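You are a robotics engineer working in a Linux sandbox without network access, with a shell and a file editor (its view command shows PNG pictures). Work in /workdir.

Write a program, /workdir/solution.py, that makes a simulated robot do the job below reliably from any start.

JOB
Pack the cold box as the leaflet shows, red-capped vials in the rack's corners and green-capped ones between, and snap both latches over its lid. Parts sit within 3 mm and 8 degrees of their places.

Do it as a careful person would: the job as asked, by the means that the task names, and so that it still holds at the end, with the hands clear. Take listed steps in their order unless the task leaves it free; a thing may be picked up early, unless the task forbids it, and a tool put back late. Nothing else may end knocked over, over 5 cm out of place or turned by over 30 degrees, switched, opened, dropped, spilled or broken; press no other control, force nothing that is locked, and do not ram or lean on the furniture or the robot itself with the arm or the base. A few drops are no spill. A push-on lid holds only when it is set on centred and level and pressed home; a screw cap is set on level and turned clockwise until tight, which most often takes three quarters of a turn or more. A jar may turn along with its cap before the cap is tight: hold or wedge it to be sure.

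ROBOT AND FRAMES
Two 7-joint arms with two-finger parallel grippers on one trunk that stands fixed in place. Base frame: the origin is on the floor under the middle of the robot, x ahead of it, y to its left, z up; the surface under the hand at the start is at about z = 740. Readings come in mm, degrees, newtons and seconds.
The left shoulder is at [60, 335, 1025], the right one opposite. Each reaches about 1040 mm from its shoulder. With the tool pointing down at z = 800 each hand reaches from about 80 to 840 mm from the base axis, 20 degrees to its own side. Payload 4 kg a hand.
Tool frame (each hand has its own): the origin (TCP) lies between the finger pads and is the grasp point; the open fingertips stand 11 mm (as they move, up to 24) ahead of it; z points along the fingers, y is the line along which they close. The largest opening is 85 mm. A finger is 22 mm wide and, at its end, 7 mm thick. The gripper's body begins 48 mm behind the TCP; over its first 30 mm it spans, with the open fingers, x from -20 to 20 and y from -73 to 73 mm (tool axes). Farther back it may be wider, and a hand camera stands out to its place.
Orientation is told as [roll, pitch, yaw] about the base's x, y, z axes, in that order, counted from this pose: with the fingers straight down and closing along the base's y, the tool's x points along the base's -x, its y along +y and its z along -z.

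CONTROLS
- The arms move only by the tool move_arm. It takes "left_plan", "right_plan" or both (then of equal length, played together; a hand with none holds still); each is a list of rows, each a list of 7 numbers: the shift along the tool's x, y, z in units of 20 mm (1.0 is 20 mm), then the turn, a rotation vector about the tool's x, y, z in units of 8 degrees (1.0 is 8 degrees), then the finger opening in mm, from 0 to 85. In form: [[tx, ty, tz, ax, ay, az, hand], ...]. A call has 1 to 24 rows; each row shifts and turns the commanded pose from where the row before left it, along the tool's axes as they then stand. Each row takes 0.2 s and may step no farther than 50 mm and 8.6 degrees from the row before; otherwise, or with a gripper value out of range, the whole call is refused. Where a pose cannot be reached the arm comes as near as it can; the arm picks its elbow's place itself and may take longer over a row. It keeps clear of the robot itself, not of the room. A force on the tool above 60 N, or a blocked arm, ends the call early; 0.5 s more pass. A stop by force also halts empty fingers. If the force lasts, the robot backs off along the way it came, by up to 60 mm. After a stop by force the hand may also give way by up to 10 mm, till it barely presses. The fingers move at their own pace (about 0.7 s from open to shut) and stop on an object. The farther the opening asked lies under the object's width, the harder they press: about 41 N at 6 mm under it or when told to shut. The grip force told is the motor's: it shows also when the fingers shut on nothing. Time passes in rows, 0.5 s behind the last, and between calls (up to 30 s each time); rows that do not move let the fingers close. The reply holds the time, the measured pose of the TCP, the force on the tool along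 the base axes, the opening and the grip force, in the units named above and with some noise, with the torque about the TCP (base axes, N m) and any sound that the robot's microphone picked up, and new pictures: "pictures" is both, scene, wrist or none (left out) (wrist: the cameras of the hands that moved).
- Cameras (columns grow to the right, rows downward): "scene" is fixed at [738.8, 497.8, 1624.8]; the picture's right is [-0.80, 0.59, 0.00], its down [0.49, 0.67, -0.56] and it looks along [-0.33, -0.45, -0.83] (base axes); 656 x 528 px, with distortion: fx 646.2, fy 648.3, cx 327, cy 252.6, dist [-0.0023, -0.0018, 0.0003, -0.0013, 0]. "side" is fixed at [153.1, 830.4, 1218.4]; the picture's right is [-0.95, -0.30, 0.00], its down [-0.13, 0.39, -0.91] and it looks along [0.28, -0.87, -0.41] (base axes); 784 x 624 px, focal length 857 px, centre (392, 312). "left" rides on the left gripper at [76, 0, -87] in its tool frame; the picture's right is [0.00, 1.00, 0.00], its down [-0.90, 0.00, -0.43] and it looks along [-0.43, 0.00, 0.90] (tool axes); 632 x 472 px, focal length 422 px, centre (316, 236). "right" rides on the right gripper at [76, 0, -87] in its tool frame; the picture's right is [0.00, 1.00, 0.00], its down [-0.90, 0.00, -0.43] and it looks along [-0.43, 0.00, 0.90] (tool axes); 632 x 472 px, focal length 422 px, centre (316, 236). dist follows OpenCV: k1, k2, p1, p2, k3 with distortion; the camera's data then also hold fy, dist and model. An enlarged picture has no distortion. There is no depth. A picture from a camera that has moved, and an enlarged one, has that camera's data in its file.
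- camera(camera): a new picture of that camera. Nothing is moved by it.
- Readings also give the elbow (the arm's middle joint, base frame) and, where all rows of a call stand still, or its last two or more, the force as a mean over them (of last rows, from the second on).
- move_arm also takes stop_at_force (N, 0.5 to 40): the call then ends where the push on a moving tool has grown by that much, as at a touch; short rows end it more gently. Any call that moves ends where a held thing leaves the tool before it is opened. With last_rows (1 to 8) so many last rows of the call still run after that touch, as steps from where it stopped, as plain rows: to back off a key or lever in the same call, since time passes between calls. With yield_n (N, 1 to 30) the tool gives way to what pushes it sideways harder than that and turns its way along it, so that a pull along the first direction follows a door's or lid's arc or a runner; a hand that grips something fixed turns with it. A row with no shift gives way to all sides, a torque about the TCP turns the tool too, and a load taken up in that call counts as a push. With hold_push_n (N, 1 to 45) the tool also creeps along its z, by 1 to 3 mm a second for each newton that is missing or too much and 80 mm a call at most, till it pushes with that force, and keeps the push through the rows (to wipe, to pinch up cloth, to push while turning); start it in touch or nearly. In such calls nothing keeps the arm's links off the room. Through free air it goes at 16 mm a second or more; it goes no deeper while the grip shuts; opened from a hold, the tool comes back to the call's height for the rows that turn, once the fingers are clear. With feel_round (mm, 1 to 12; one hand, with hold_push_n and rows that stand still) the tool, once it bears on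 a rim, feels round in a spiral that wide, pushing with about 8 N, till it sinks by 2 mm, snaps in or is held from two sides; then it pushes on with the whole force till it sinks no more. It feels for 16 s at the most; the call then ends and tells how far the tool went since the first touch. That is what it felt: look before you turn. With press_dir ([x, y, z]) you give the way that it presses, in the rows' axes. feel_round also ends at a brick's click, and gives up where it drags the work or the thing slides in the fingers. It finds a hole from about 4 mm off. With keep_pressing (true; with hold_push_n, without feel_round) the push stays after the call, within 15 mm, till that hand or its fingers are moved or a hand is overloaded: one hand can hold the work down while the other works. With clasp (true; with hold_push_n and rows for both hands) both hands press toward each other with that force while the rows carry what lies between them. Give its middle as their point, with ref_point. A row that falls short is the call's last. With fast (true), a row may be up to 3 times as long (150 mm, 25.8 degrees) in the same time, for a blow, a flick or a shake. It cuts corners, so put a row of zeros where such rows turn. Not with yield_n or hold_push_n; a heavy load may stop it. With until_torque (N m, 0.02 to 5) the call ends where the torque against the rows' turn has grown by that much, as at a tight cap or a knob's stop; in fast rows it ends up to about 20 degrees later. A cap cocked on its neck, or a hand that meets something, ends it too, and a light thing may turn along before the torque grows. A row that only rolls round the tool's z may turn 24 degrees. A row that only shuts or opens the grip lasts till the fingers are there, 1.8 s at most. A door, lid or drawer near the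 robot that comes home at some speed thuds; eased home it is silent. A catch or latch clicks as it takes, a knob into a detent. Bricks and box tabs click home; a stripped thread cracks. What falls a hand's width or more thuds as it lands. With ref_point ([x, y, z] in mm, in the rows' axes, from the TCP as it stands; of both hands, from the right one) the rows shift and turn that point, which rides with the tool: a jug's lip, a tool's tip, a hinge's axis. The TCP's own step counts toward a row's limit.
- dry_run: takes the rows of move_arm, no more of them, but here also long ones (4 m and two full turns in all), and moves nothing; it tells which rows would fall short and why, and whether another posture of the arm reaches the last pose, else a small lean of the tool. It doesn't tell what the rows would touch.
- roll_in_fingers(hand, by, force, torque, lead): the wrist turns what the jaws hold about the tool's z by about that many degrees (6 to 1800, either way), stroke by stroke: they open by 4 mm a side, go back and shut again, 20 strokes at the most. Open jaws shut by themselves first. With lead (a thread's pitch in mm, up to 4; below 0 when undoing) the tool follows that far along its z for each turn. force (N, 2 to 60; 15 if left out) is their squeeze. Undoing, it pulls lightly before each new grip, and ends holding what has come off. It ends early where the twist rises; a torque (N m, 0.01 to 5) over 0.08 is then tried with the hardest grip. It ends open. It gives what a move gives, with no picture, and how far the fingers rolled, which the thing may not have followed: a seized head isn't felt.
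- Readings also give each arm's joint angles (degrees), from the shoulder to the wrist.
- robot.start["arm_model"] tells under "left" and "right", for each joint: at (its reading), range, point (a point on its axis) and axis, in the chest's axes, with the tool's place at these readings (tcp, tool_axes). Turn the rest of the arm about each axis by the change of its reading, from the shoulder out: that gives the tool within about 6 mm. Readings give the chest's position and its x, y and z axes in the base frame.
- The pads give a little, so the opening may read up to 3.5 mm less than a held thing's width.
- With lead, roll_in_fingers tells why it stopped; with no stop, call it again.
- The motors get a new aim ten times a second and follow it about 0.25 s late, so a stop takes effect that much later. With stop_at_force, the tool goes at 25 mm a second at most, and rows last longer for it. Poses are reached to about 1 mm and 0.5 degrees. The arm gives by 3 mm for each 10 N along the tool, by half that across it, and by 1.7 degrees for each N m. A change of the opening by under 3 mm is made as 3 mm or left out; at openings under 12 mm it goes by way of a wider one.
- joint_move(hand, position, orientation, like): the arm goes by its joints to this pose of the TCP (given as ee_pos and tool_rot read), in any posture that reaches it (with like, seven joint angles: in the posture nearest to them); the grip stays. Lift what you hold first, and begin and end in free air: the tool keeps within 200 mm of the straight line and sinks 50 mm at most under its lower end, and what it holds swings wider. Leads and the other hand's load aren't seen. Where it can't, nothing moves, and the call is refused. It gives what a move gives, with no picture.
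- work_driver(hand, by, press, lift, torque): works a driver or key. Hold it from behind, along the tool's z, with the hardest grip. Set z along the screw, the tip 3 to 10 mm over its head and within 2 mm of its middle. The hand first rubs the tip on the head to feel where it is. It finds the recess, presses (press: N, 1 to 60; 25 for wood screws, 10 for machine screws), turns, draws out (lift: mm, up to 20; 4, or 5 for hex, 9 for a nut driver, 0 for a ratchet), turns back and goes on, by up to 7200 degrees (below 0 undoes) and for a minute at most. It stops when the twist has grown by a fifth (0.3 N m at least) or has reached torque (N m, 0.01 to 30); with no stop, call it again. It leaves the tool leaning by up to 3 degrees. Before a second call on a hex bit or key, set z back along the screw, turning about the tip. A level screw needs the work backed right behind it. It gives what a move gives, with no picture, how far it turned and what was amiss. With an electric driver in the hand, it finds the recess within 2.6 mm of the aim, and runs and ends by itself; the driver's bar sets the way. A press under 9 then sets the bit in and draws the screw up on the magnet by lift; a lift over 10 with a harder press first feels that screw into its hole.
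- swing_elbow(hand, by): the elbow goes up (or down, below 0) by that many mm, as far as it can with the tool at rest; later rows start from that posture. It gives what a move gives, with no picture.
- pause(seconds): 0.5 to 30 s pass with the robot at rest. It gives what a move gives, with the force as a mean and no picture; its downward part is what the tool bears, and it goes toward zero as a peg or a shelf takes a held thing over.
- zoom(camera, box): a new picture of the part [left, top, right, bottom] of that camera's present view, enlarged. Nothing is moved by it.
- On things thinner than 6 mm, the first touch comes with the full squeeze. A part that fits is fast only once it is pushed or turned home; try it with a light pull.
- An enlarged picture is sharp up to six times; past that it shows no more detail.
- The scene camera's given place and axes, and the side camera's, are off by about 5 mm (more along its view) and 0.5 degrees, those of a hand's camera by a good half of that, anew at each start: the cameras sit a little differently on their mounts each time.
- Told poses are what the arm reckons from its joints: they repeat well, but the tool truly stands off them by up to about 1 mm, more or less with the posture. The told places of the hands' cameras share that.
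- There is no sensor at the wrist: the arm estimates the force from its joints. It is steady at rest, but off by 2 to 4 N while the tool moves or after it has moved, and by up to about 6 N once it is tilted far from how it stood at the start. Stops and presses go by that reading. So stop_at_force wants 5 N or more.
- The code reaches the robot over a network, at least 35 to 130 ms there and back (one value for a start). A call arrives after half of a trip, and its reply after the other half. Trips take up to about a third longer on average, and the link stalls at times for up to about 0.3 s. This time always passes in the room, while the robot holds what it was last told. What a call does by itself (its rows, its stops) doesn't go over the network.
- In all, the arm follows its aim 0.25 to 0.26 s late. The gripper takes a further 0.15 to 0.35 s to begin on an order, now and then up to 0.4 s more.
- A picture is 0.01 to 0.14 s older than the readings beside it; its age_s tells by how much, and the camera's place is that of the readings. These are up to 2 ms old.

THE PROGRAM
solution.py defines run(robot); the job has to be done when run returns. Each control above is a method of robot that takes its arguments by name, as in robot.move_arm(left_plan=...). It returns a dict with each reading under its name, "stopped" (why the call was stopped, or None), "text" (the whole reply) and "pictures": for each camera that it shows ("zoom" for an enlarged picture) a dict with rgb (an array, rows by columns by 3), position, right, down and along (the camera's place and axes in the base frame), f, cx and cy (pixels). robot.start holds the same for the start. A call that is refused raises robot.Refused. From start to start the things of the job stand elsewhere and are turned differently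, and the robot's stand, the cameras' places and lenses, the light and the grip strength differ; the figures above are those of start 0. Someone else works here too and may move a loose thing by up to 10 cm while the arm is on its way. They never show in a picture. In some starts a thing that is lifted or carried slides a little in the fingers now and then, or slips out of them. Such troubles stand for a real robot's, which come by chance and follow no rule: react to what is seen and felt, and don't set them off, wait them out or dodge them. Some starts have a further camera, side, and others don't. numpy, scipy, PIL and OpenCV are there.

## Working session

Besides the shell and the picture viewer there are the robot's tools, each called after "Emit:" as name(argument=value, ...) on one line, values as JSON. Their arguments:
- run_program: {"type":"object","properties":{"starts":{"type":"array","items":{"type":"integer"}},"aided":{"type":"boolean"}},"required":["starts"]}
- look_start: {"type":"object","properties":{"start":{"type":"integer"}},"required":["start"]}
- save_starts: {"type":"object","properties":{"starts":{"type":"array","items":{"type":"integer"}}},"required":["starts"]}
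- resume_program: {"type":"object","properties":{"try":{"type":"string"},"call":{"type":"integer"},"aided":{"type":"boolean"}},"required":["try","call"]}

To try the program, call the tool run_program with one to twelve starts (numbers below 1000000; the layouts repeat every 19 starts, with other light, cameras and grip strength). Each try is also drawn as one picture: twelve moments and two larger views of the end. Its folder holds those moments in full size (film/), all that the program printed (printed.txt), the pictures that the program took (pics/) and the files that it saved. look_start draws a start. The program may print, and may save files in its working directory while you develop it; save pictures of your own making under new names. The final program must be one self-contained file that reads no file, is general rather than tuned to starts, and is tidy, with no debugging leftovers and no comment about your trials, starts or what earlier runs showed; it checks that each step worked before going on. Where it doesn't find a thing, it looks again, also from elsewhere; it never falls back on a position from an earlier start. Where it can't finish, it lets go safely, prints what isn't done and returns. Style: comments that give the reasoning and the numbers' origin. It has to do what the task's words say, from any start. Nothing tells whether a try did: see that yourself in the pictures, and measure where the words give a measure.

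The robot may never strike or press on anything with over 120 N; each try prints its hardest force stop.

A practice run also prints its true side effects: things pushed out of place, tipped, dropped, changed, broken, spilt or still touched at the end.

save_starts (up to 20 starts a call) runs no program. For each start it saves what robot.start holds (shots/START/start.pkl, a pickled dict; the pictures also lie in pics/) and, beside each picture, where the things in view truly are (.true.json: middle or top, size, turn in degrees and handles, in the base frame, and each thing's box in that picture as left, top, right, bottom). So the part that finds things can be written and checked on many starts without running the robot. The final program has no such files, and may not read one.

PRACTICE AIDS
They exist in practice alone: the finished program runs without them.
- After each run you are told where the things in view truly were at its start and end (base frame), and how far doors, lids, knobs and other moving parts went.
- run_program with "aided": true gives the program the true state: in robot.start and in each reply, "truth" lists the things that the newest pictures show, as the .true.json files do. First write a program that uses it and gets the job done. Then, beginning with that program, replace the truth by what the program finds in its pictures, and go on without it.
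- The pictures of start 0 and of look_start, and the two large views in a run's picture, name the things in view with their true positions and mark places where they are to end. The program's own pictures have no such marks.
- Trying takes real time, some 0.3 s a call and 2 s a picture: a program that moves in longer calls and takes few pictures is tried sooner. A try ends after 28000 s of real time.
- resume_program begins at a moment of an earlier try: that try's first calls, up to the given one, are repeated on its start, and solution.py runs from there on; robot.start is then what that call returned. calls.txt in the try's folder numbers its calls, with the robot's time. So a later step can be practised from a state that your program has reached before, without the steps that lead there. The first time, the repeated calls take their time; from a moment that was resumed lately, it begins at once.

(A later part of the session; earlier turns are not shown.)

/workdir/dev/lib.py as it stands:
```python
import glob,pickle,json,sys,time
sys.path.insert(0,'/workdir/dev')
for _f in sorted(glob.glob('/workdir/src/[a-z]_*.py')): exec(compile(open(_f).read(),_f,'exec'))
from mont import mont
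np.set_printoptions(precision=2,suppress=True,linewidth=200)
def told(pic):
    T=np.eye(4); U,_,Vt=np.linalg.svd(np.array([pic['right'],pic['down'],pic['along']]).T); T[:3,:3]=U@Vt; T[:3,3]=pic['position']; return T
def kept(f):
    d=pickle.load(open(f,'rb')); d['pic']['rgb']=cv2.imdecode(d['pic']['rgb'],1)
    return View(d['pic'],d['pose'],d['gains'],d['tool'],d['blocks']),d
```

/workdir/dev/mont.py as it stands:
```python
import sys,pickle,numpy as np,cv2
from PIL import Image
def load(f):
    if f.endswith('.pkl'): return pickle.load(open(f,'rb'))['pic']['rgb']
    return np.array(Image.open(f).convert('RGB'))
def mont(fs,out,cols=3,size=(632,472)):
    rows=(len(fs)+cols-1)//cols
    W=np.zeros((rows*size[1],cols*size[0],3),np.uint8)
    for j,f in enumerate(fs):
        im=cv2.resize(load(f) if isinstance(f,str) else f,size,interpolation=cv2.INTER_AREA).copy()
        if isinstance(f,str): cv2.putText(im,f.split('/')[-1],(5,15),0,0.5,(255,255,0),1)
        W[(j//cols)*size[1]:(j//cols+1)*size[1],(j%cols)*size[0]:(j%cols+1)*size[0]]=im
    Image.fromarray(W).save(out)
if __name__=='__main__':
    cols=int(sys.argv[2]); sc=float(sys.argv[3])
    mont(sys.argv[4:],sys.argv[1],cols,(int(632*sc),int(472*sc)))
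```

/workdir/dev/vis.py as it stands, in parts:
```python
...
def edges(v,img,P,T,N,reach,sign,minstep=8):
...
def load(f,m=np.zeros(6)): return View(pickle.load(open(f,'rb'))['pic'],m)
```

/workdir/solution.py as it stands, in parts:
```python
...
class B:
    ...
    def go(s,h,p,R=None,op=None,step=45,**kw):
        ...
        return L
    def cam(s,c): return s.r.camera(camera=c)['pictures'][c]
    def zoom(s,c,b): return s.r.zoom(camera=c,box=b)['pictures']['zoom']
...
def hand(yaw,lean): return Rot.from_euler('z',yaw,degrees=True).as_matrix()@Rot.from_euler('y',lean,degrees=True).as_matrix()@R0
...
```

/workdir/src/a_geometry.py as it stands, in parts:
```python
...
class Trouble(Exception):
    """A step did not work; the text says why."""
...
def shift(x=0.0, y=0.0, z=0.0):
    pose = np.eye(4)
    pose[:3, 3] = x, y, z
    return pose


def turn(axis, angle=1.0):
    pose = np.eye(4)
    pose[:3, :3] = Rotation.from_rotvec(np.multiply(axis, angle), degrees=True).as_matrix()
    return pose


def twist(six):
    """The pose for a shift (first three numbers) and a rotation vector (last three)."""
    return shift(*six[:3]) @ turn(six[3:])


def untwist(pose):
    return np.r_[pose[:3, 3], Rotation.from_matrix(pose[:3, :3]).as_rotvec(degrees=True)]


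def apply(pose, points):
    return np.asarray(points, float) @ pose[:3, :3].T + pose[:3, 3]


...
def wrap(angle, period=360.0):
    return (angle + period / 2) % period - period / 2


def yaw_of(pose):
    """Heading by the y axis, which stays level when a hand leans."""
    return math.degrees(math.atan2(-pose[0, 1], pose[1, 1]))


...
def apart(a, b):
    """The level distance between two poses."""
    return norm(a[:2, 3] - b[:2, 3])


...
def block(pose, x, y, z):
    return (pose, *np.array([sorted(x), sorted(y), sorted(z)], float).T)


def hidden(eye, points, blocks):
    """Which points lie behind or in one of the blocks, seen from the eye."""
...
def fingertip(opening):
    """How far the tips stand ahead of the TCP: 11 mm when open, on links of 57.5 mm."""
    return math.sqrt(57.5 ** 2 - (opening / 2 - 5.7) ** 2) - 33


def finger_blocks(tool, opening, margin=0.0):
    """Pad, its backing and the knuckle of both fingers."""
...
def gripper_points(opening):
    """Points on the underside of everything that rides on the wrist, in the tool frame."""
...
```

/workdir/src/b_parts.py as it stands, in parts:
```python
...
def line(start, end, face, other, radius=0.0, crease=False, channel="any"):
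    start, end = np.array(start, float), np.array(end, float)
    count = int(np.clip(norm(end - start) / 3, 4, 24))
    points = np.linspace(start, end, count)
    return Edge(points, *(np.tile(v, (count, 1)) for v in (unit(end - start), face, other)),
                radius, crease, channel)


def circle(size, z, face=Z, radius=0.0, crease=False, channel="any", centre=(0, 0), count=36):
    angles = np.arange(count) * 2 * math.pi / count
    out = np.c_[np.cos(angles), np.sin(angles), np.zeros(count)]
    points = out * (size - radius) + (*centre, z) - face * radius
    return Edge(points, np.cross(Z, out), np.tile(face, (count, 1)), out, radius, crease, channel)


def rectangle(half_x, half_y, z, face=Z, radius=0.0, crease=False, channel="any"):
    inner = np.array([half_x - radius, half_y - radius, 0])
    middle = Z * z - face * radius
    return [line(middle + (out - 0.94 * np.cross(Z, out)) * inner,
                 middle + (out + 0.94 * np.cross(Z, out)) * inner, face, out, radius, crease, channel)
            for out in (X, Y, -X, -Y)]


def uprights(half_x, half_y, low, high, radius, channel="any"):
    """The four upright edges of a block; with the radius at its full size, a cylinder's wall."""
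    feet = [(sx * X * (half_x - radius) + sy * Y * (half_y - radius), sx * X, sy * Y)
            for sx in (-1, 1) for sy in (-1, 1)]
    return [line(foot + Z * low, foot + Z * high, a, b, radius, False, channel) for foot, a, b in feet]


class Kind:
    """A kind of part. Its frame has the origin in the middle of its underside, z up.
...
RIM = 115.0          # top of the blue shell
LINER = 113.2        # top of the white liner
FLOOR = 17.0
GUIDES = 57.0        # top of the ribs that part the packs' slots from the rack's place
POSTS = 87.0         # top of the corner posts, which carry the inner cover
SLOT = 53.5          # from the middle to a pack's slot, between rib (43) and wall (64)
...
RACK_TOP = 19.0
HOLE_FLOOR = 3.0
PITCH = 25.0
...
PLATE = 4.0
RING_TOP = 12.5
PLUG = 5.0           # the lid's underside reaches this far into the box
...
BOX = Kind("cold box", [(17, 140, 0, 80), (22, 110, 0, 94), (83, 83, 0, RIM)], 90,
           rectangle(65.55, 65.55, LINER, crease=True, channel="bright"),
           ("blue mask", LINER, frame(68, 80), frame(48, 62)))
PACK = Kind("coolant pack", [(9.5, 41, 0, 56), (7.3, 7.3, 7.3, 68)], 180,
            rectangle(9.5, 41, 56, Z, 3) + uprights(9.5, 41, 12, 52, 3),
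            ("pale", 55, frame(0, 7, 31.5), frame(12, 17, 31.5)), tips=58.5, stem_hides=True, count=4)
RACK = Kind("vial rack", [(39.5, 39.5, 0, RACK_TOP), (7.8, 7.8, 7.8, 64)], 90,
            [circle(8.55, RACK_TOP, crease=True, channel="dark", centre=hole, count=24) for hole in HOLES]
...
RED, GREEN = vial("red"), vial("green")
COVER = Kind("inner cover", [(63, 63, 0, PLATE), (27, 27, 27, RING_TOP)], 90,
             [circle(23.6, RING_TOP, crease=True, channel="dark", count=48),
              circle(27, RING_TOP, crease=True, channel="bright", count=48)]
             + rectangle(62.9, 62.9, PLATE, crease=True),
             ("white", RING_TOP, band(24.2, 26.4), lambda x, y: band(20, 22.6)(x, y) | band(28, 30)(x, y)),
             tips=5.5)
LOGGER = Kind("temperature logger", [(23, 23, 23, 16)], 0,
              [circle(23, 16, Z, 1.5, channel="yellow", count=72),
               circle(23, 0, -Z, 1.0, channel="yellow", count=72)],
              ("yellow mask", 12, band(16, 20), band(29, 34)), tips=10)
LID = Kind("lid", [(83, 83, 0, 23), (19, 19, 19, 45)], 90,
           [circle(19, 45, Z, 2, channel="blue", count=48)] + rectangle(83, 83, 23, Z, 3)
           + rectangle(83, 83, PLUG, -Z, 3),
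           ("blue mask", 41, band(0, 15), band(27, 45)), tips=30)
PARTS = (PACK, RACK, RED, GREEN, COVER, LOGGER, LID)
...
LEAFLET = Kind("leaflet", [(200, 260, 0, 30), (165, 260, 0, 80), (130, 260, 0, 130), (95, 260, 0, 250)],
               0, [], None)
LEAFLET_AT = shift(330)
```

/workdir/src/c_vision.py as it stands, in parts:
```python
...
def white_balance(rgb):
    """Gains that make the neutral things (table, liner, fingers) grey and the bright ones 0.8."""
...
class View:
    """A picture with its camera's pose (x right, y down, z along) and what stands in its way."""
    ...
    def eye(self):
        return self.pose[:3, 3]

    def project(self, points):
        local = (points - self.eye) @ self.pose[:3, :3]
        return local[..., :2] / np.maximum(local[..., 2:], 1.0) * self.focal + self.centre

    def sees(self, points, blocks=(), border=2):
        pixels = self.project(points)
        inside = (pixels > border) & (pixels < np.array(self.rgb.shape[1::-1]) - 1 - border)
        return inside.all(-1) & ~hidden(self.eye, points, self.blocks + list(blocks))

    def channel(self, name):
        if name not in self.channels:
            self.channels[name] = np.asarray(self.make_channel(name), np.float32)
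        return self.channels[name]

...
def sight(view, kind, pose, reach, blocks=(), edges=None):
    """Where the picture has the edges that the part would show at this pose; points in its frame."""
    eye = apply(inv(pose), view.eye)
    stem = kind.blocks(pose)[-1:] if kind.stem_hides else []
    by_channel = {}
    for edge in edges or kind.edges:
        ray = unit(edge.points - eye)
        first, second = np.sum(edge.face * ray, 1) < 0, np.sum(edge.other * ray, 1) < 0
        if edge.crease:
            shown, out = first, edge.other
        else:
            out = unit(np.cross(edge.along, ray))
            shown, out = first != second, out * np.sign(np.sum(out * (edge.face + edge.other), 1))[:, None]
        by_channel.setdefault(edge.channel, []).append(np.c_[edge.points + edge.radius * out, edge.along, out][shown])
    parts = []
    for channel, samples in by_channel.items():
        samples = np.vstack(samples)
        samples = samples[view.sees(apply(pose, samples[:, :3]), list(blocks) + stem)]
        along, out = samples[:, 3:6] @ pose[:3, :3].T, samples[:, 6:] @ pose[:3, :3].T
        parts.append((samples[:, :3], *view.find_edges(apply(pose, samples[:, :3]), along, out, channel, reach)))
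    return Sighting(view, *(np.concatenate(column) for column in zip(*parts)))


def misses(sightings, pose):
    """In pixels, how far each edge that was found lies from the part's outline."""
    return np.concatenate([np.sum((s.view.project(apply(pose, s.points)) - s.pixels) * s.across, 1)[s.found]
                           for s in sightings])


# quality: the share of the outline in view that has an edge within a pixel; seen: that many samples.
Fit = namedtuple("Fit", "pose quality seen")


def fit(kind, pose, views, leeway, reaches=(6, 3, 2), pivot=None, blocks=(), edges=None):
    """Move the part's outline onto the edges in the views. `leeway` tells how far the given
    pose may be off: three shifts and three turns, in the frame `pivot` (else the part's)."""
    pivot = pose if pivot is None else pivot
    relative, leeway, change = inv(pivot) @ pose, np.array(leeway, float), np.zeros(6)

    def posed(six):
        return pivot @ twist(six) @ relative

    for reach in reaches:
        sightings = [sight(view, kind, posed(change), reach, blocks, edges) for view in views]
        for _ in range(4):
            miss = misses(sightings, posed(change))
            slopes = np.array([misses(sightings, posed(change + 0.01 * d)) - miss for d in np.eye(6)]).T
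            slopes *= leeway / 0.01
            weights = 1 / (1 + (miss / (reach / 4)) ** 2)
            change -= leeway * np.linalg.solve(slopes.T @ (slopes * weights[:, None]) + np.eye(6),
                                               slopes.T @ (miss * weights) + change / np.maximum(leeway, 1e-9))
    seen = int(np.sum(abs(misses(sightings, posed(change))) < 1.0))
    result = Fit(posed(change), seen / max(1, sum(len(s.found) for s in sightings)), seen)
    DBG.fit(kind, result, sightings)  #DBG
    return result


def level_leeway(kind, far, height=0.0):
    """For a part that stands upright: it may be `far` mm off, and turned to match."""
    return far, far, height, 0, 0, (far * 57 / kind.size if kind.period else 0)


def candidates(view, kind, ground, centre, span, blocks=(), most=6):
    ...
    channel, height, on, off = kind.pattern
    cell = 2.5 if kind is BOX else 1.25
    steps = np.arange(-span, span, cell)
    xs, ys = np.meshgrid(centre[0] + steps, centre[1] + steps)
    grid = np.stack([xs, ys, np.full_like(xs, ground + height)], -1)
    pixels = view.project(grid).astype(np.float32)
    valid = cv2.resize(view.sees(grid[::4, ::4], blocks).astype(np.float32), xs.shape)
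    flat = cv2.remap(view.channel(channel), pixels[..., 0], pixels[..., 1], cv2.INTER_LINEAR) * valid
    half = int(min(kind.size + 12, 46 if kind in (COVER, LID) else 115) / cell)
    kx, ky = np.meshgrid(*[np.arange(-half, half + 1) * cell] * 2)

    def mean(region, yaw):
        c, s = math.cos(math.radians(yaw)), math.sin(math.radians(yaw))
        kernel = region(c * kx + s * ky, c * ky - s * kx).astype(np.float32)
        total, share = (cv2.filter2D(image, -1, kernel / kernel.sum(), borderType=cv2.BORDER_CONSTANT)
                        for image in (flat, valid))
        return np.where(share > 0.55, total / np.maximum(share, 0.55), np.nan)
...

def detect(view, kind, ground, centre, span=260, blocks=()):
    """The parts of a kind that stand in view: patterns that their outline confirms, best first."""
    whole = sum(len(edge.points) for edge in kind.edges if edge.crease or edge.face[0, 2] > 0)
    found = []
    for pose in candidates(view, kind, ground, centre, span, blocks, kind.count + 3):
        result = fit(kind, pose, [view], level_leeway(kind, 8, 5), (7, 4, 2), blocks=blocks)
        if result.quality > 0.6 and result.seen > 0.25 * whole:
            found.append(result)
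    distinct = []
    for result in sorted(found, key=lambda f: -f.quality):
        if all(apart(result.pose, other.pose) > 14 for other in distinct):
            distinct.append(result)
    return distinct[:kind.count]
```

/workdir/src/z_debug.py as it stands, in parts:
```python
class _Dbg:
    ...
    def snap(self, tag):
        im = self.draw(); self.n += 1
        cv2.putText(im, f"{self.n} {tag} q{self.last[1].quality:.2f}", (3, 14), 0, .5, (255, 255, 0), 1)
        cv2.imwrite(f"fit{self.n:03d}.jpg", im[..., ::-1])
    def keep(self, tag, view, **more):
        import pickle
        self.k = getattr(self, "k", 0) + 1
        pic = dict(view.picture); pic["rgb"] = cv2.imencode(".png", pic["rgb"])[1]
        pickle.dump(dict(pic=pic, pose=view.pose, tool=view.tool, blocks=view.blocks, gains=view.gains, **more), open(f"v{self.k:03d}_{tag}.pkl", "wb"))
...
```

View /workdir/pics/m.png

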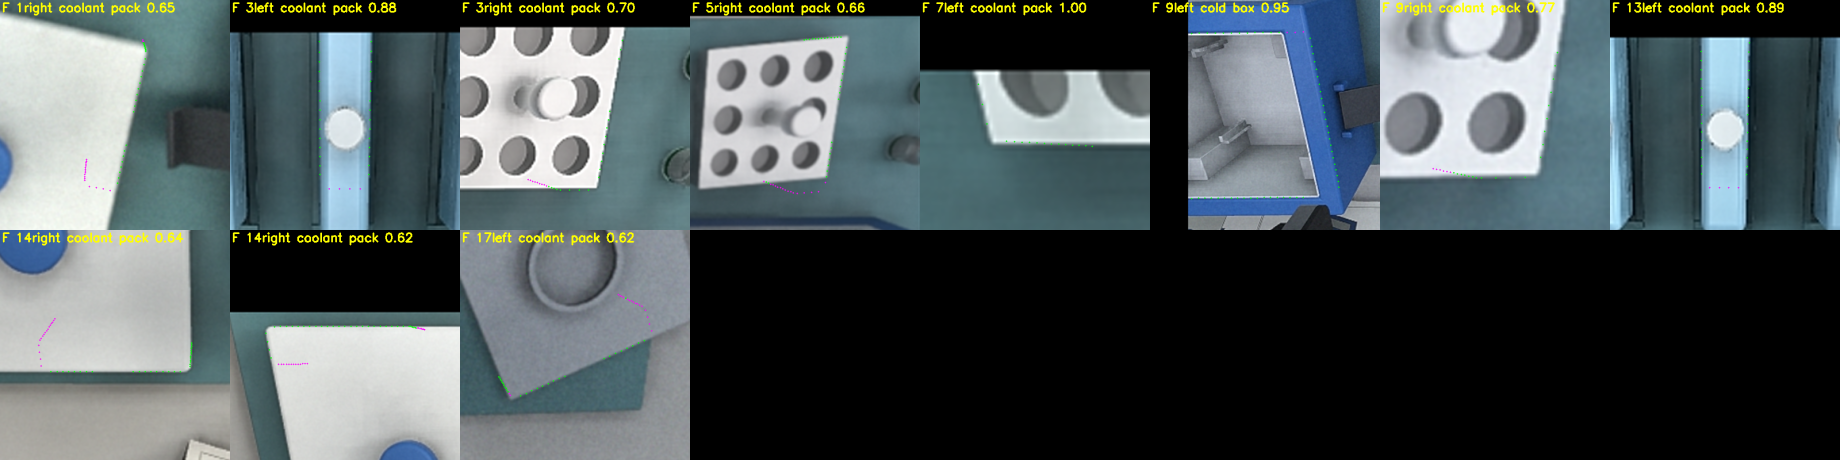

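```bash
cd /workdir/src; python3 - <<'E'
import re
s=open('c_vision.py').read()
s=s.replace('''        samples = samples[view.sees(apply(pose, samples[:, :3]), list(blocks) + stem)]
''','''        world, on_stem = apply(pose, samples[:, :3]), samples[:, 2] > kind.solids[0][3] + 0.5
        samples = samples[view.sees(world, blocks) & (on_stem | ~hidden(view.eye, world, stem))]
''')
s=s.replace('''# quality: the share of the outline in view that has an edge within a pixel; seen: that many samples.
Fit = namedtuple("Fit", "pose quality seen")''','''# quality: the share of the outline in view that has an edge within a pixel; seen: that many
# samples; doubt: how loosely they fix the level position, in mm for a pixel of noise.
Fit = namedtuple("Fit", "pose quality seen doubt")''')
s=s.replace('''            change -= leeway * np.linalg.solve(slopes.T @ (slopes * weights[:, None]) + np.eye(6),
                                               slopes.T @ (miss * weights) + change / np.maximum(leeway, 1e-9))
''','''            spread = inv(slopes.T @ (slopes * weights[:, None]) + np.eye(6))
            change -= leeway * (spread @ (slopes.T @ (miss * weights) + change / np.maximum(leeway, 1e-9)))
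''')
s=s.replace('''    result = Fit(posed(change), seen / max(1, sum(len(s.found) for s in sightings)), seen)
''','''    result = Fit(posed(change), seen / max(1, sum(len(s.found) for s in sightings)), seen,
                 norm((leeway * np.sqrt(np.diag(spread)))[:2]))
''')
s=s.replace('''        if result.quality > 0.6 and result.seen > 0.25 * whole:
''','''        if result.quality > 0.6 and result.seen > 0.25 * whole and result.doubt < 1.5 and (
                kind is not PACK or share_of(view, "pale mask", apply(result.pose, PACK_BODY), blocks) > 0.3):
''')
s=s.replace('''def detect(view,''','''def share_of(view, mask, points, blocks=()):
    """The share of the points in view that show a colour."""
    pixels = view.project(points)[view.sees(points, blocks)]
    return map_coordinates(view.channel(mask), pixels.T[::-1], order=1).sum() / max(1, len(pixels))


def detect(view,''')
s=s.replace('''    half = int(min(kind.size''','''    if channel.endswith("mask") and flat.sum() * cell ** 2 < 40:
        return []
    half = int(min(kind.size''')
open('c_vision.py','w').write(s)
s=open('b_parts.py').read()
s=s.replace("np.clip(norm(end - start) / 3, 4, 24)","np.clip(norm(end - start) / 3, 8, 24)")
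s=s.replace("rectangle(9.5, 41, 56, Z, 3) + uprights(9.5, 41, 12, 52, 3),","rectangle(9.5, 41, 56, Z, 3) + uprights(9.5, 41, 12, 52, 3) + [circle(7.3, 68, Z, 1, count=24)],")
s=s.replace('''RACK = Kind(''','''PACK_BODY = np.array([(0, y, z) for y in (-34, -26, -18, 18, 26, 34) for z in (15, 35, 54)], float)
RACK = Kind(''')
open('b_parts.py','w').write(s)
E
cat > d_arm.py <<'E'

# ---------------------------------------------------------------- one arm

# The hand camera's nominal place in the tool frame: 25.5 degrees off the fingers' direction.
NOMINAL_MOUNT = shift(76, 0, -87) @ turn(Y, -25.5) @ turn(Z, 90)


class Dropped(Trouble):
    """The fingers no longer hold the part."""


class Arm:
    def __init__(self, robot, name):
        self.robot, self.name = robot, name
        self.side = 1 if name == "left" else -1
        self.shoulder = np.array([60, 335 * self.side, 1025.0])
        self.mount = NOMINAL_MOUNT
        self.gains = white_balance(robot.start["pictures"][name]["rgb"])
        self.box = None         # the box's pose as this arm reckons it; the arms differ by a mm or two
        self.order = 85.0       # the opening last asked for
        self.holding = None
        self.read(robot.start)

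    def read(self, reply):
        roll, pitch, yaw = reply[self.name + "_tool_rot"]
        self.pose = shift(*reply[self.name + "_ee_pos"]) @ turn(Z, yaw) @ turn(Y, pitch) @ turn(X, roll) @ FINGERS_DOWN
        self.opening = reply[self.name + "_opening"]
        self.force = np.array(reply[self.name + "_contact_force"], float)
        DBG.t = reply["t"]  #DBG

    def yaw(self, pose):
        """The pose's yaw within this wrist's range, whose middle is 130 degrees to the arm's side."""
        return wrap(yaw_of(pose) - 130 * self.side) + 130 * self.side

    def reaches(self, pose):
        """The wrist (310 mm behind the TCP) can be 243 to 735 mm from the shoulder."""
        return (255 < norm(apply(pose, (0, 0, -310)) - self.shoulder) < 722
                and -15 <= self.side * self.yaw(pose) <= 275)

    def between(self, start, goal, step):
        """Poses a row apart: a straight line, turning the way the wrist can go."""
        yaws = self.yaw(start), self.yaw(goal)
        first, last = (turn(Z, -yaw) @ shift(*-pose[:3, 3]) @ pose for yaw, pose in zip(yaws, (start, goal)))
        lean, way = untwist(inv(first) @ last)[3:], goal[:3, 3] - start[:3, 3]
        count = max(1, math.ceil(norm(way) / step), math.ceil((abs(yaws[1] - yaws[0]) + norm(lean)) / 8.2))
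        return [shift(*(start[:3, 3] + way * t)) @ turn(Z, yaws[0] + (yaws[1] - yaws[0]) * t) @ first @ turn(lean, t)
                for t in np.arange(1, count + 1) / count]

    def rows(self, poses):
        steps = [untwist(inv(a) @ b) for a, b in zip([self.pose] + poses, poses)]
        return [[*map(float, step / (20, 20, 20, 8, 8, 8)), float(self.order)] for step in steps]

    def send(self, rows, **options):
        reply = self.robot.move_arm(**{self.name + "_plan": rows}, **options)
        DBG.calls = getattr(DBG, "calls", 0) + 1  #DBG
        self.read(reply)
        if reply["stopped"] or "sound" in reply["text"] or "heard" in reply["text"]: DBG.log("STOP", reply["stopped"], [l for l in reply["text"].split("\n") if "sound" in l or "heard" in l], self.pose[:3, 3], self.force, self.opening)  #DBG
        if self.holding and self.opening < self.holding.width - 5:
            kind, self.holding = self.holding, None
            raise Dropped(f"the {kind.name} left the fingers")
        return reply

    def move(self, *goals, step=40.0, touch=None):
        """Go through the poses. With `touch` (N) a contact ends it; gives whether it got there."""
        poses = []
        for goal in goals:
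            # The arm follows 0.25 s late; a row's rest keeps it from cutting a corner.
            poses += poses[-1:] + self.between(poses[-1] if poses else self.pose, goal, step)
        for first in range(0, len(poses), 24):
            stopped = self.send(self.rows(poses[first:first + 24]), **({"stop_at_force": touch} if touch else {}))["stopped"]
            if stopped and touch:
                return False
            if stopped:
                raise Trouble(f"the {self.name} arm was stopped: {stopped}")
        error = untwist(inv(self.pose) @ goals[-1])
        if not touch and (norm(error[:3]) > 8 or norm(error[3:]) > 4):
            error = untwist(inv(self.rest()) @ goals[-1])
            if norm(error[:3]) > 8 or norm(error[3:]) > 4:
                raise Trouble(f"the {self.name} arm fell short of its aim")
        return True

    def rest(self, rows=1):
        self.send(self.rows([self.pose] * rows))
        return self.pose

    def grip(self, opening):
        self.order = opening
        self.rest()

    def travel(self, goal, clear):
        """Go to the goal, crossing over with the TCP no lower than `clear`."""
        goals = [shift(z=max(0.0, clear - pose[2, 3])) @ pose for pose in (self.pose, goal)] + [goal]
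        self.move(*[g for g, before in zip(goals, [self.pose] + goals) if g is goal or norm(g - before) > 0.01],
                  step=30 if self.holding else 45)

    def settle(self, goal, point, tolerance=0.3):
        """Bring a point of the tool frame to where it would be at the goal. The joints stick
        and jump by about 0.5 mm, but the reading shows it, so correct until it is near enough."""
        for attempt in range(10):
            miss = apply(goal, point) - apply(self.pose, point)
            askew = norm(untwist(inv(self.pose) @ goal)[3:]) > 0.45 + 0.03 * attempt
            if norm(miss[:2]) < tolerance + 0.02 * attempt and abs(miss[2]) < 0.8 and not askew:
                break
            self.move(goal if askew else shift(*(0.8 * miss)) @ self.pose)
        DBG.log("settled", attempt, miss, untwist(inv(self.pose) @ goal)[3:])  #DBG

    def view_of(self, picture):
        return View(picture, self.pose @ self.mount, self.gains, self.pose, finger_blocks(self.pose, self.opening, 1.5))

    def look(self):
        """A picture after a row's rest, so that it agrees with the reading."""
        return self.view_of(self.send(self.rows([self.pose]), pictures="wrist")["pictures"][self.name])

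    def look_closer(self, view, points):
        """An enlarged picture of the points, from where the view was taken."""
        pixels, size = view.project(points), np.array(view.rgb.shape[1::-1])
        half = np.clip(np.max((pixels.max(0) - pixels.min(0)) / 2 / size), 0.085, 0.5) * size
        middle = np.clip((pixels.max(0) + pixels.min(0)) / 2, half, size - half)
        corners = [int(v) for v in np.r_[middle - half, middle + half]]
        DBG.calls += 1  #DBG
        return self.view_of(self.robot.zoom(camera=self.name, box=corners)["pictures"]["zoom"])

    def pose_to_see(self, point, yaw, lean, distance):
        """The pose that shows the point in the free part of the picture, above the fingers."""
        tool = hand(yaw, lean)
        ray = tool[:3, :3] @ (-0.3, 0, 0.954)
        return shift(*(point - distance * ray - apply(tool, NOMINAL_MOUNT[:3, 3]))) @ tool

E
cat > e_job.py <<'E'

# ---------------------------------------------------------------- the job

# How a part is held: the hand's lean, and how far the pads stand off the part's axis to that side.
Hold = namedtuple("Hold", "lean offset")
UPRIGHT = Hold(0, 0)


def grasp_pose(kind, pose, yaw, hold):
    return (shift(*pose[:3, 3]) @ turn(Z, yaw) @ shift(hold.offset, 0, kind.tips) @ hand(0, hold.lean)
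            @ shift(z=-fingertip(kind.width)))


class Job:
    def __init__(self, robot):
        self.robot = robot
        self.left, self.right = Arm(robot, "left"), Arm(robot, "right")
        self.box = None
        self.loose = {kind: [] for kind in PARTS}      # where the parts on the table were last seen
        self.packed = {kind: [] for kind in PARTS}     # poses in the box's frame

    # ------------------------------------------------------------ finding the box

    def above(self, below=25.0):
        """The TCP's height at which what hangs that far below it clears the box by 22 mm."""
        return self.box[2, 3] + RIM + 22 + below

    def park(self, arm):
        """Off to the arm's own side, where it sees that half of the mat and is out of the other's way."""
        goal = shift(np.clip(self.box[0, 3] - 70, 380, 520), self.box[1, 3] + 330 * arm.side, 1060) @ hand(90 * arm.side)
        if norm(goal[:3, 3] - arm.pose[:3, 3]) > 20:
            arm.travel(goal, self.above())

    def use(self, arm):
        self.park(self.right if arm is self.left else self.left)
        return arm

    def find_box(self):
        """Roughly, from the fixed cameras or, failing that, by sweeping the left hand over the table."""
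        ground = 748.0      # the table at about 740 and its mat; calibration measures it

        def views():
            for name in ("scene", "side"):
                if name in self.robot.start["pictures"]:
                    picture = self.robot.start["pictures"][name]
                    pose = shift(*picture["position"])
                    pose[:3, :3] = np.array([picture[axis] for axis in ("right", "down", "along")]).T
                    yield View(picture, pose, white_balance(picture["rgb"]))
            self.right.move(shift(420, -420, 1080) @ hand(-90))
            for x, y in ((480, 60), (480, -80), (380, 200), (560, 200), (380, 0)):
                self.left.move(shift(x, y, 1080) @ hand(0, 0))
                yield self.left.look()

        for view in views():
            for found in detect(view, BOX, ground, (520, 0), 420):
                DBG.snap("box"); DBG.log("box", found.pose[:3, 3], yaw_of(found.pose), found[1:])  #DBG
                self.box = shift(*found.pose[:2, 3], ground) @ turn(Z, wrap(yaw_of(found.pose), 90))
                return
        raise Trouble("the cold box was not found")

    def calibrate(self, arm):
        """Find the camera's true mount and the box's pose from four views of the liner's rim.
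        The leans all bring the wrist toward the shoulder, so a far box stays in reach."""
        self.use(arm)
        for _ in range(3):
            views, poses = [], []
            for yaw, lean, distance in ((90, 12, 270), (0, -12, 240), (90, 0, 225), (180, 15, 235)):
                arm.travel(arm.pose_to_see(apply(self.box, (0, 0, LINER)), yaw * arm.side, lean, distance), self.above())
                if not views:
                    arm.gains = white_balance(arm.look().picture["rgb"])
                view = arm.look()
                DBG.keep("cal", view)  #DBG
                for found in detect(view, BOX, self.box[2, 3], self.box[:2, 3], 260):
                    views.append(view)
                    poses.append(found.pose @ turn(Z, wrap(yaw_of(found.pose), 90) - yaw_of(found.pose)))
                    self.box = shift(*poses[-1][:2, 3], self.box[2, 3]) @ turn(Z, yaw_of(poses[-1]))
            if len(views) == 4 and self.solve_mount(arm, views, poses):
                return
        raise Trouble(f"the {arm.name} camera could not be calibrated")

    def solve_mount(self, arm, views, poses):
        sightings = [sight(view, BOX, pose, 2.5) for view, pose in zip(views, poses)]

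        def box_at(p):
            return self.box @ shift(*p[6:9]) @ turn(Z, p[9])

        def residuals(p):
            for view in views:
                view.pose = view.tool @ NOMINAL_MOUNT @ twist(p[:6])
            # Glare and blur change the rim's apparent size a little, so that is free too.
            scale = np.diag([1 + p[10] / 100, 1 + p[10] / 100, 1, 1])
            return np.r_[misses(sightings, box_at(p) @ scale), p[:6] / (9, 9, 9, 1, 1, 1), p[10] * 10]

        solved = least_squares(residuals, np.full(11, 0.01), loss="soft_l1", f_scale=0.4)
        DBG.log("mount", arm.name, solved.x.round(2).tolist(), np.percentile(abs(solved.fun), [50, 90]).round(2).tolist(), box_at(solved.x)[:3, 3])  #DBG
        # Views that disagree mean that the box was moved between them.
        if np.percentile(abs(solved.fun), 90) > 1.2:
            return False
        arm.mount = NOMINAL_MOUNT @ twist(solved.x[:6])
        arm.box = self.box = box_at(solved.x)
        return True

    def refit_box(self, arm, view, blocks=()):
        """Update the box's pose from a view; gives whether the box is in it where it was thought to be."""
        found = fit(BOX, arm.box, [view], level_leeway(BOX, 2), (5, 2), blocks=blocks)
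        DBG.snap("box"); DBG.log("box refit", untwist(inv(arm.box) @ found.pose)[[0, 1, 5]].round(2).tolist(), np.round(found[1:], 2).tolist())  #DBG
        if found.quality < 0.7 or found.seen < 20:
            return False
        arm.box = self.box = found.pose
        return True

    # ------------------------------------------------------------ finding the parts

    def note_parts(self, view, kinds=PARTS):
        """Bring the list of loose parts up to date with a view; gives those seen in it."""
        blocks, seen = BOX.blocks(self.box), {}
        middle = view.eye + view.pose[:3, 2] * (self.box[2, 3] - view.eye[2]) / view.pose[2, 2]
        span = min(380, 0.9 * (view.eye[2] - self.box[2, 3]))
        for kind in kinds:
            wanted = kind.count - len(self.packed[kind])
            seen[kind] = [f.pose for f in detect(view, kind, self.box[2, 3], middle, span, blocks)] if wanted else []
            # A part that this view doesn't show is still an obstacle, unless it has turned up elsewhere.
            rest = [pose for pose in self.loose[kind] if all(apart(pose, new) > 14 for new in seen[kind])]
            rest.sort(key=lambda pose: bool(view.sees(apply(pose, [(0, 0, kind.height)]), blocks, 20)[0]))
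            self.loose[kind] = (seen[kind] + rest)[:wanted]
        return seen

    def look_down_on(self, arm, point, distance):
        """A view from straight above the point, in whichever way the arm can get there."""
        for lean in (15, 5, -5):
            for yaw in (90, 45, 135, 0, 180):
                goal = arm.pose_to_see(point, yaw * arm.side, lean, distance)
                if arm.reaches(goal):
                    arm.travel(goal, self.above())
                    return arm.look()
        raise Trouble(f"the {arm.name} arm cannot look at {np.round(point[:2])}")

    def survey(self, arm):
        for x, y in ((-120, 110), (-50, 290)):
            view = self.look_down_on(arm, apply(self.box, (x, y * arm.side, 0)), 390)
            self.note_parts(view)
            DBG.keep("survey", view)  #DBG
        DBG.log("survey", {k.name: [(*p[:3, 3].round().tolist(), round(yaw_of(p))) for p in v] for k, v in self.loose.items()})  #DBG

    def locate(self, arm, kind, choose):
        """Look at the part that `choose` takes from those known; gives its pose."""
        for attempt in range(4):
            if attempt or not self.loose[kind]:
                self.survey(arm)
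            if self.loose[kind]:
                known = choose(self.loose[kind])
                view = self.look_down_on(arm, known[:3, 3], 270)
                DBG.keep("look", view, kind=kind.name)  #DBG
                seen = [pose for pose in self.note_parts(view)[kind] if apart(pose, known) < 60]
                if seen:
                    return min(seen, key=lambda pose: apart(pose, known)), view
        raise Trouble(f"no {kind.name} was found")

    # ------------------------------------------------------------ taking a part

    def clearance(self, kind, pose, grasp):
        """How far the open gripper stays from everything but the part, on its way down."""
        points = apply(grasp, gripper_points(kind.width + 12))
        things = [(BOX, self.box), (LEAFLET, self.box @ LEAFLET_AT)]
        things += [(k, p) for k in PARTS for p in self.loose[k] if k is not kind or apart(p, pose) > 14]
        return min(k.distance(p, points) for k, p in things)

    def best_grasp(self, arm, kind, pose, holds):
        """The hand's yaw and hold with the most room; of those with 12 mm, the one nearest to its present yaw."""
        yaws = yaw_of(pose) + np.array([0, 180]) if kind is PACK else np.arange(0, 360, 15)
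        options = []
        for hold in holds:
            for yaw in yaws:
                grasp = grasp_pose(kind, pose, yaw, hold)
                if arm.reaches(grasp) and arm.reaches(shift(z=130) @ grasp):
                    room = self.clearance(kind, pose, grasp)
                    options.append((min(room, 12) - abs(arm.yaw(grasp) - arm.yaw(arm.pose)) / 60, room, yaw, hold))
        if not options or max(options)[1] < 0:
            raise Trouble(f"there is no room to take the {kind.name}")
        DBG.log("grasp", kind.name, pose[:3, 3], round(yaw_of(pose), 1), max(options)[1:])  #DBG
        return max(options)[2:]

    def take(self, arm, kind, holds, choose):
        """Find a part and close the fingers on it. Gives its pose in the tool frame and the hold."""
        for _ in range(5):
            pose, first = self.locate(arm, kind, choose)
            yaw, hold = self.best_grasp(arm, kind, pose, holds)
            arm.order = kind.width + 12
            # Someone may move it while the arm is on its way: look again from just above and from beside it.
            views, blocks = [first], BOX.blocks(self.box)
            for rise in (kind.height - kind.tips + 22, 0):
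                goal = shift(z=rise) @ grasp_pose(kind, pose, yaw, hold)
                if rise:
                    arm.travel(goal, self.above())
                elif not arm.move(goal, step=5, touch=10):
                    break
                views.append(arm.look())
                found = fit(kind, pose, views[-1:], level_leeway(kind, 2), blocks=blocks)
                DBG.snap("pick"); DBG.log("pick", rise, found.pose[:3, 3], round(yaw_of(found.pose), 1), np.round(found[1:], 2).tolist())  #DBG
                DBG.keep("pick", views[-1], kind=kind.name, item=found.pose)  #DBG
                if found.quality < 0.5 or apart(found.pose, pose) > 5:
                    break
                pose = fit(kind, found.pose, views, level_leeway(kind, 2, 3), (3, 2), blocks=blocks).pose
                DBG.log("   all", pose[:3, 3], round(yaw_of(pose), 1))  #DBG
            else:
                arm.settle(grasp_pose(kind, pose, yaw, hold), (0, 0, fingertip(kind.width)), 0.7)
                arm.grip(0)
                DBG.log("closed", arm.opening, arm.force)  #DBG
                if abs(arm.opening - kind.width) < 4:
                    arm.holding = kind
                    self.loose[kind] = [p for p in self.loose[kind] if apart(p, pose) > 14]
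                    # Closing brings the part to the middle between the pads.
                    held = inv(arm.pose) @ pose
                    return shift(y=-apply(held, (0, 0, kind.tips + 3))[1]) @ held, hold
                arm.grip(kind.width + 12)
            arm.move(shift(z=self.above() - arm.pose[2, 3]) @ arm.pose)
        raise Trouble(f"the {kind.name} could not be taken")

    def lift(self, arm, kind, held):
        """Raise the part above the box; one that lies under an open latch is drawn out first."""
        pose, goals = arm.pose @ held, [shift(z=12) @ arm.pose]
        half_x, half_y = kind.solids[0][:2]
        outline = np.vstack([edge.points for edge in rectangle(half_x, half_y, 0)])
        away = self.box[:3, 1] * np.sign(apply(inv(self.box), pose[:3, 3])[1])
        if kind in (COVER, LID):
            way = next(d for d in range(0, 120, 4) if BOX.distance(self.box, apply(pose, outline) + d * away) > 8)
            goals += [shift(*(way * away)) @ goals[0]] * (way > 0)
        arm.move(*goals, step=8)
        arm.move(shift(z=self.box[2, 3] + RIM + 22 - (arm.pose @ held)[2, 3]) @ arm.pose, step=25)

    def inspect(self, arm, kind, held, tag):  #DBG
        view = arm.look()  #DBG
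        DBG.keep(tag, view, kind=kind.name, held=held, box=arm.box)  #DBG
        if kind in (RED, GREEN, LOGGER):  #DBG
            pts = apply(arm.pose @ held, [(a * (kind.size + 8), b * (kind.size + 8), z) for a in (-1, 1) for b in (-1, 1) for z in (-4, kind.height + 2)])  #DBG
            DBG.keep(tag + "z", arm.look_closer(view, pts), kind=kind.name, held=held, box=arm.box)  #DBG
        f = fit(kind, arm.pose @ held, [view], (3, .3, 3, .5, 4, 4), pivot=arm.pose @ shift(z=fingertip(kind.width) - 4))  #DBG
        DBG.snap(tag); DBG.log(tag, untwist(inv(arm.pose @ held) @ f.pose), np.round(f[1:], 2).tolist(), arm.opening)  #DBG
        return view  #DBG

    # ------------------------------------------------------------ putting it in

    def facing(self, arm, kind, seat, held, yaw):
        """Of the turns at which the part fits its seat, the one that brings the hand nearest to this yaw."""
        lacking = wrap(yaw - yaw_of(seat @ inv(held)))
        return seat @ turn(Z, lacking - wrap(lacking, kind.period) if kind.period else lacking)

    def lower(self, arm, held, seat, gaps, short=0.0):
        """Let the part down to its seat, lining it up 3 mm above each narrow gap."""
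        for height in gaps:
            goal = shift(z=height + 3) @ seat @ inv(held)
            if not arm.move(goal, step=5, touch=8):
                return False
            arm.settle(goal, held[:3, 3])
        arm.move(shift(z=seat[2, 3] + short - (arm.pose @ held)[2, 3]) @ arm.pose, step=3, touch=7)
        DBG.log("lowered", untwist(inv(seat) @ arm.pose @ held), arm.force)  #DBG
        return (arm.pose @ held)[2, 3] - seat[2, 3] < short + 2

    def let_go(self, arm, kind):
        arm.holding = None
        arm.grip(kind.width + 4.5)
        arm.move(shift(z=15) @ arm.pose, shift(z=max(30, self.above() - arm.pose[2, 3])) @ arm.pose, step=25)

    def put(self, arm, kind, held, seat, yaw, gaps, short=0.0):
        self.inspect(arm, kind, held, "grasped")  #DBG
        self.lift(arm, kind, held)
        for _ in range(3):
            target = self.facing(arm, kind, arm.box @ seat, held, yaw)
            hover = shift(z=arm.box[2, 3] + RIM + 22 - target[2, 3]) @ target @ inv(held)
            arm.travel(hover, hover[2, 3])
            view = self.inspect(arm, kind, held, "hover")  #DBG
            self.refit_box(arm, view, kind.blocks(arm.pose @ held))
            if kind in (RED, GREEN):
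                found = fit(RACK, arm.box @ self.packed[RACK][0], [view], level_leeway(RACK, 1.5), (4, 2), blocks=kind.blocks(arm.pose @ held) + self.walls(arm) + [b for k in (RED, GREEN, PACK) for p in self.packed[k] for b in k.blocks(arm.box @ p)])
                DBG.snap("rack"); DBG.log("rack", untwist(inv(arm.box) @ found.pose), np.round(found[1:], 2).tolist())  #DBG
                target = found.pose @ inv(shift(z=FLOOR)) @ seat
            elif kind is LOGGER:
                found = fit(COVER, arm.box @ self.packed[COVER][0], [view], level_leeway(COVER, 1.5, 1.5), (4, 2), blocks=kind.blocks(arm.pose @ held) + self.walls(arm), edges=COVER.edges[:2])
                DBG.snap("cover"); DBG.log("cover", untwist(inv(arm.box) @ found.pose), np.round(found[1:], 2).tolist())  #DBG
                target = found.pose @ shift(z=PLATE)
            else:
                target = arm.box @ seat
            target = self.facing(arm, kind, target, held, yaw)
            if self.lower(arm, held, target, gaps, short):
                self.inspect(arm, kind, held, "seated")  #DBG
                self.let_go(arm, kind)
                self.packed[kind].append(seat)
                return
            self.inspect(arm, kind, held, "blocked")  #DBG
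            arm.move(shift(z=hover[2, 3] - arm.pose[2, 3]) @ arm.pose, step=15)
        raise Trouble(f"the {kind.name} did not go in")

    def walls(self, arm):
        return [block(arm.box @ turn(Z, yaw), (63.5, 83), (-83, 83), (0, RIM)) for yaw in range(0, 360, 90)]

    # ------------------------------------------------------------ the steps

    def holds_for(self, arm, outward, lean, offset):
        """The two ways to lean toward the box's middle over a place that lies in the direction `outward`."""
        ways = {Hold(lean, offset): outward + 180, Hold(-lean, -offset): outward}
        return {hold: yaw for hold, yaw in ways.items() if -15 < arm.side * arm.yaw(hand(yaw)) < 235}

    def pack_coolant(self):
        arm = self.use(self.left)
        for outward in (90, 0, 180, 270):
            holds = self.holds_for(arm, yaw_of(self.box) + outward, 8, 4)
            held, hold = self.take(arm, PACK, holds, lambda poses: min(poses, key=lambda p: norm(p[:3, 3] - arm.shoulder)))
            self.put(arm, PACK, held, turn(Z, outward) @ shift(SLOT, 0, FLOOR), holds[hold],
                     (RIM - FLOOR, POSTS - FLOOR, GUIDES - FLOOR), -0.5)

    def pack_rack(self):
        arm = self.use(self.left)
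        held, _ = self.take(arm, RACK, [UPRIGHT], lambda poses: poses[0])
        self.put(arm, RACK, held, shift(z=FLOOR), 90, (GUIDES - FLOOR,), -0.5)

    def pack_vials(self, arm, kind, directions, lean, offset):
        self.use(arm)
        for outward in directions:
            holds = self.holds_for(arm, yaw_of(self.box) + outward, lean, offset)
            held, hold = self.take(arm, kind, holds, lambda poses: max(poses, key=lambda p: apart(p, self.box)))
            x, y = PITCH * np.round(turn(Z, outward)[:2, 0])
            self.put(arm, kind, held, shift(x, y, FLOOR + HOLE_FLOOR), holds[hold], (RACK_TOP - HOLE_FLOOR,), 5)

    def pack_cover(self):
        arm = self.use(self.left)
        held, _ = self.take(arm, COVER, [UPRIGHT], lambda poses: poses[0])
        self.put(arm, COVER, held, shift(z=POSTS), 90, (RIM - POSTS,), -0.5)

    def pack_logger(self):
        arm = self.use(self.right)
        held, _ = self.take(arm, LOGGER, [UPRIGHT], lambda poses: poses[0])
        self.put(arm, LOGGER, held, shift(z=POSTS + PLATE), -90, (RING_TOP - PLATE,), -0.5)

    def pack_lid(self):
        arm = self.use(self.right)
        held, _ = self.take(arm, LID, [UPRIGHT], lambda poses: poses[0])
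        self.put(arm, LID, held, shift(z=RIM - PLUG), -90, (PLUG,), -0.5)

    def work(self):
        self.find_box()
        for arm in (self.right, self.left):
            self.calibrate(arm)
            self.survey(arm)
        self.pack_coolant()
        self.pack_rack()
        self.pack_vials(self.right, RED, (45, 135, 225, 315), 15, 5)
        self.pack_vials(self.left, GREEN, (0, 90, 180, 270), 8, 0)
        self.pack_cover()
        self.pack_logger()
        self.pack_lid()
        self.park(self.right)


def run(robot):
    try:
        Job(robot).work()
    except Trouble as trouble:
        print("Not done:", trouble)
E
cat > ../build.py <<'E'
"""build.py [final] : join src/*.py into solution.py"""
import glob,sys,re
final='final' in sys.argv
text=''.join(open(f).read() for f in sorted(glob.glob('/workdir/src/[a-z]_*.py')) if not(final and 'debug' in f))
if final: text=''.join(l for l in text.splitlines(True) if '#DBG' not in l)
for extra in sys.argv[1:]:
    if extra.endswith('.py'): text+=open(extra).read()
compile(text,'solution.py','exec'); open('/workdir/solution.py','w').write(text)
E
cd ..; python3 build.py; cat > dev/test_box.py <<'E'
exec(open('/workdir/dev/lib.py').read())
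for s in range(38):
    d=pickle.load(open(f'/workdir/shots/{s}/start.pkl','rb'))
    b=[t for t in json.load(open(f'/workdir/shots/{s}/pics/000_scene.true.json'))['things'] if 'cold' in t['name']][0]
    o=[]
    for c in('scene','side'):
        pic=d['pictures'][c]; r=detect(View(pic,told(pic),white_balance(pic['rgb'])),BOX,748,(520,0),420)
        o.append([(round(norm(f.pose[:2,3]-b['centre'][:2])),round(f.quality,2)) for f in r])
    print(s,o,end=' | ')
E
python3 dev/test_box.py
```

```text
0 [[(8, 1.0)], []] | 1 [[], [(7, 1.0)]] | 2 [[(20, 1.0)], []] | 3 [[], []] | 4 [[(14, 1.0)], []] | 5 [[], []] | 6 [[(3, 1.0)], []] | 7 [[], []] | 8 [[(13, 1.0)], []] | 9 [[], [(5, 1.0)]] | 10 [[(7, 1.0)], []] | 11 [[], []] | 12 [[], []] | 13 [[], []] | 14 [[], []] | 15 [[], []] | 16 [[], []] | 17 [[], []] | 18 [[], []] | 19 [[(11, 1.0)], []] | 20 [[], []] | 21 [[(6, 1.0)], []] | 22 [[], []] | 23 [[(1, 1.0)], []] | 24 [[], []] | 25 [[(6, 1.0)], []] | 26 [[], []] | 27 [[], []] | 28 [[], []] | 29 [[(10, 1.0)], []] | 30 [[(6, 1.0)], []] | 31 [[], []] | 32 [[], []] | 33 [[(5, 1.0)], []] | 34 [[(4, 1.0)], []] | 35 [[], []] | 36 [[], []] | 37 [[(6, 1.0)], []] | 
```

Emit:
run_program(starts=[0])

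```text
start 0: the program ran to its end; ended at 144 s after 95 calls; force stops 0; side effects: cold pack is still touched; picture: runs/009_start0/film.png
truly, at the start (base frame, mm): blue cold box middle [525.0, 16.0, 805.0], turned -89.0 degrees; coolant pack middle [385.0, 355.0, 782.0], turned 1.0 degrees; coolant pack middle [385.0, 302.0, 782.0], turned 1.0 degrees; coolant pack middle [386.0, 249.0, 782.0], turned 1.0 degrees; coolant pack middle [386.0, 196.0, 782.0], turned 1.0 degrees; white vial rack middle [367.0, 15.0, 780.0], turned -89.0 degrees; red-capped vial middle [402.0, -59.0, 767.0], turned -27.0 degrees; green-capped vial middle [397.0, 100.0, 767.0], turned -139.0 degrees; red-capped vial middle [417.0, -123.0, 767.0], turned -167.0 degrees; green-capped vial middle [397.0, 145.0, 767.0], turned -99.0 degrees; green-capped vial middle [352.0, 100.0, 767.0], turned -59.0 degrees; red-capped vial middle [354.0, -70.0, 767.0], turned -59.0 degrees; green-capped vial middle [364.0, 158.0, 767.0], turned 104.0 degrees; red-capped vial middle [370.0, -117.0, 767.0], turned 44.0 degrees; grey inner cover middle [511.0, 210.0, 754.0], turned 94.0 degrees; yellow temperature logger middle [350.0, -269.0, 756.0], turned 99.0 degrees
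truly, at the end (base frame, mm): blue cold box middle [526.0, 17.0, 805.0], turned -90.0 degrees; coolant pack middle [526.0, 69.0, 919.0], turned -2.0 degrees; coolant pack middle [385.0, 302.0, 782.0], turned 1.0 degrees; coolant pack middle [386.0, 249.0, 782.0], turned 1.0 degrees; coolant pack middle [387.0, 196.0, 782.0], turned 1.0 degrees; white vial rack middle [367.0, 15.0, 780.0], turned -89.0 degrees; red-capped vial middle [402.0, -59.0, 767.0], turned -27.0 degrees; green-capped vial middle [397.0, 100.0, 767.0], turned -139.0 degrees; red-capped vial middle [417.0, -123.0, 767.0], turned -167.0 degrees; green-capped vial middle [397.0, 145.0, 767.0], turned -99.0 degrees; green-capped vial middle [352.0, 100.0, 767.0], turned -59.0 degrees; red-capped vial middle [354.0, -70.0, 767.0], turned -59.0 degrees; green-capped vial middle [364.0, 158.0, 767.0], turned 104.0 degrees; red-capped vial middle [370.0, -117.0, 767.0], turned 44.0 degrees; grey inner cover middle [511.0, 210.0, 754.0], turned 94.0 degrees; yellow temperature logger middle [350.0, -269.0, 756.0], turned 99.0 degrees
Not done: the coolant pack did not go in
```

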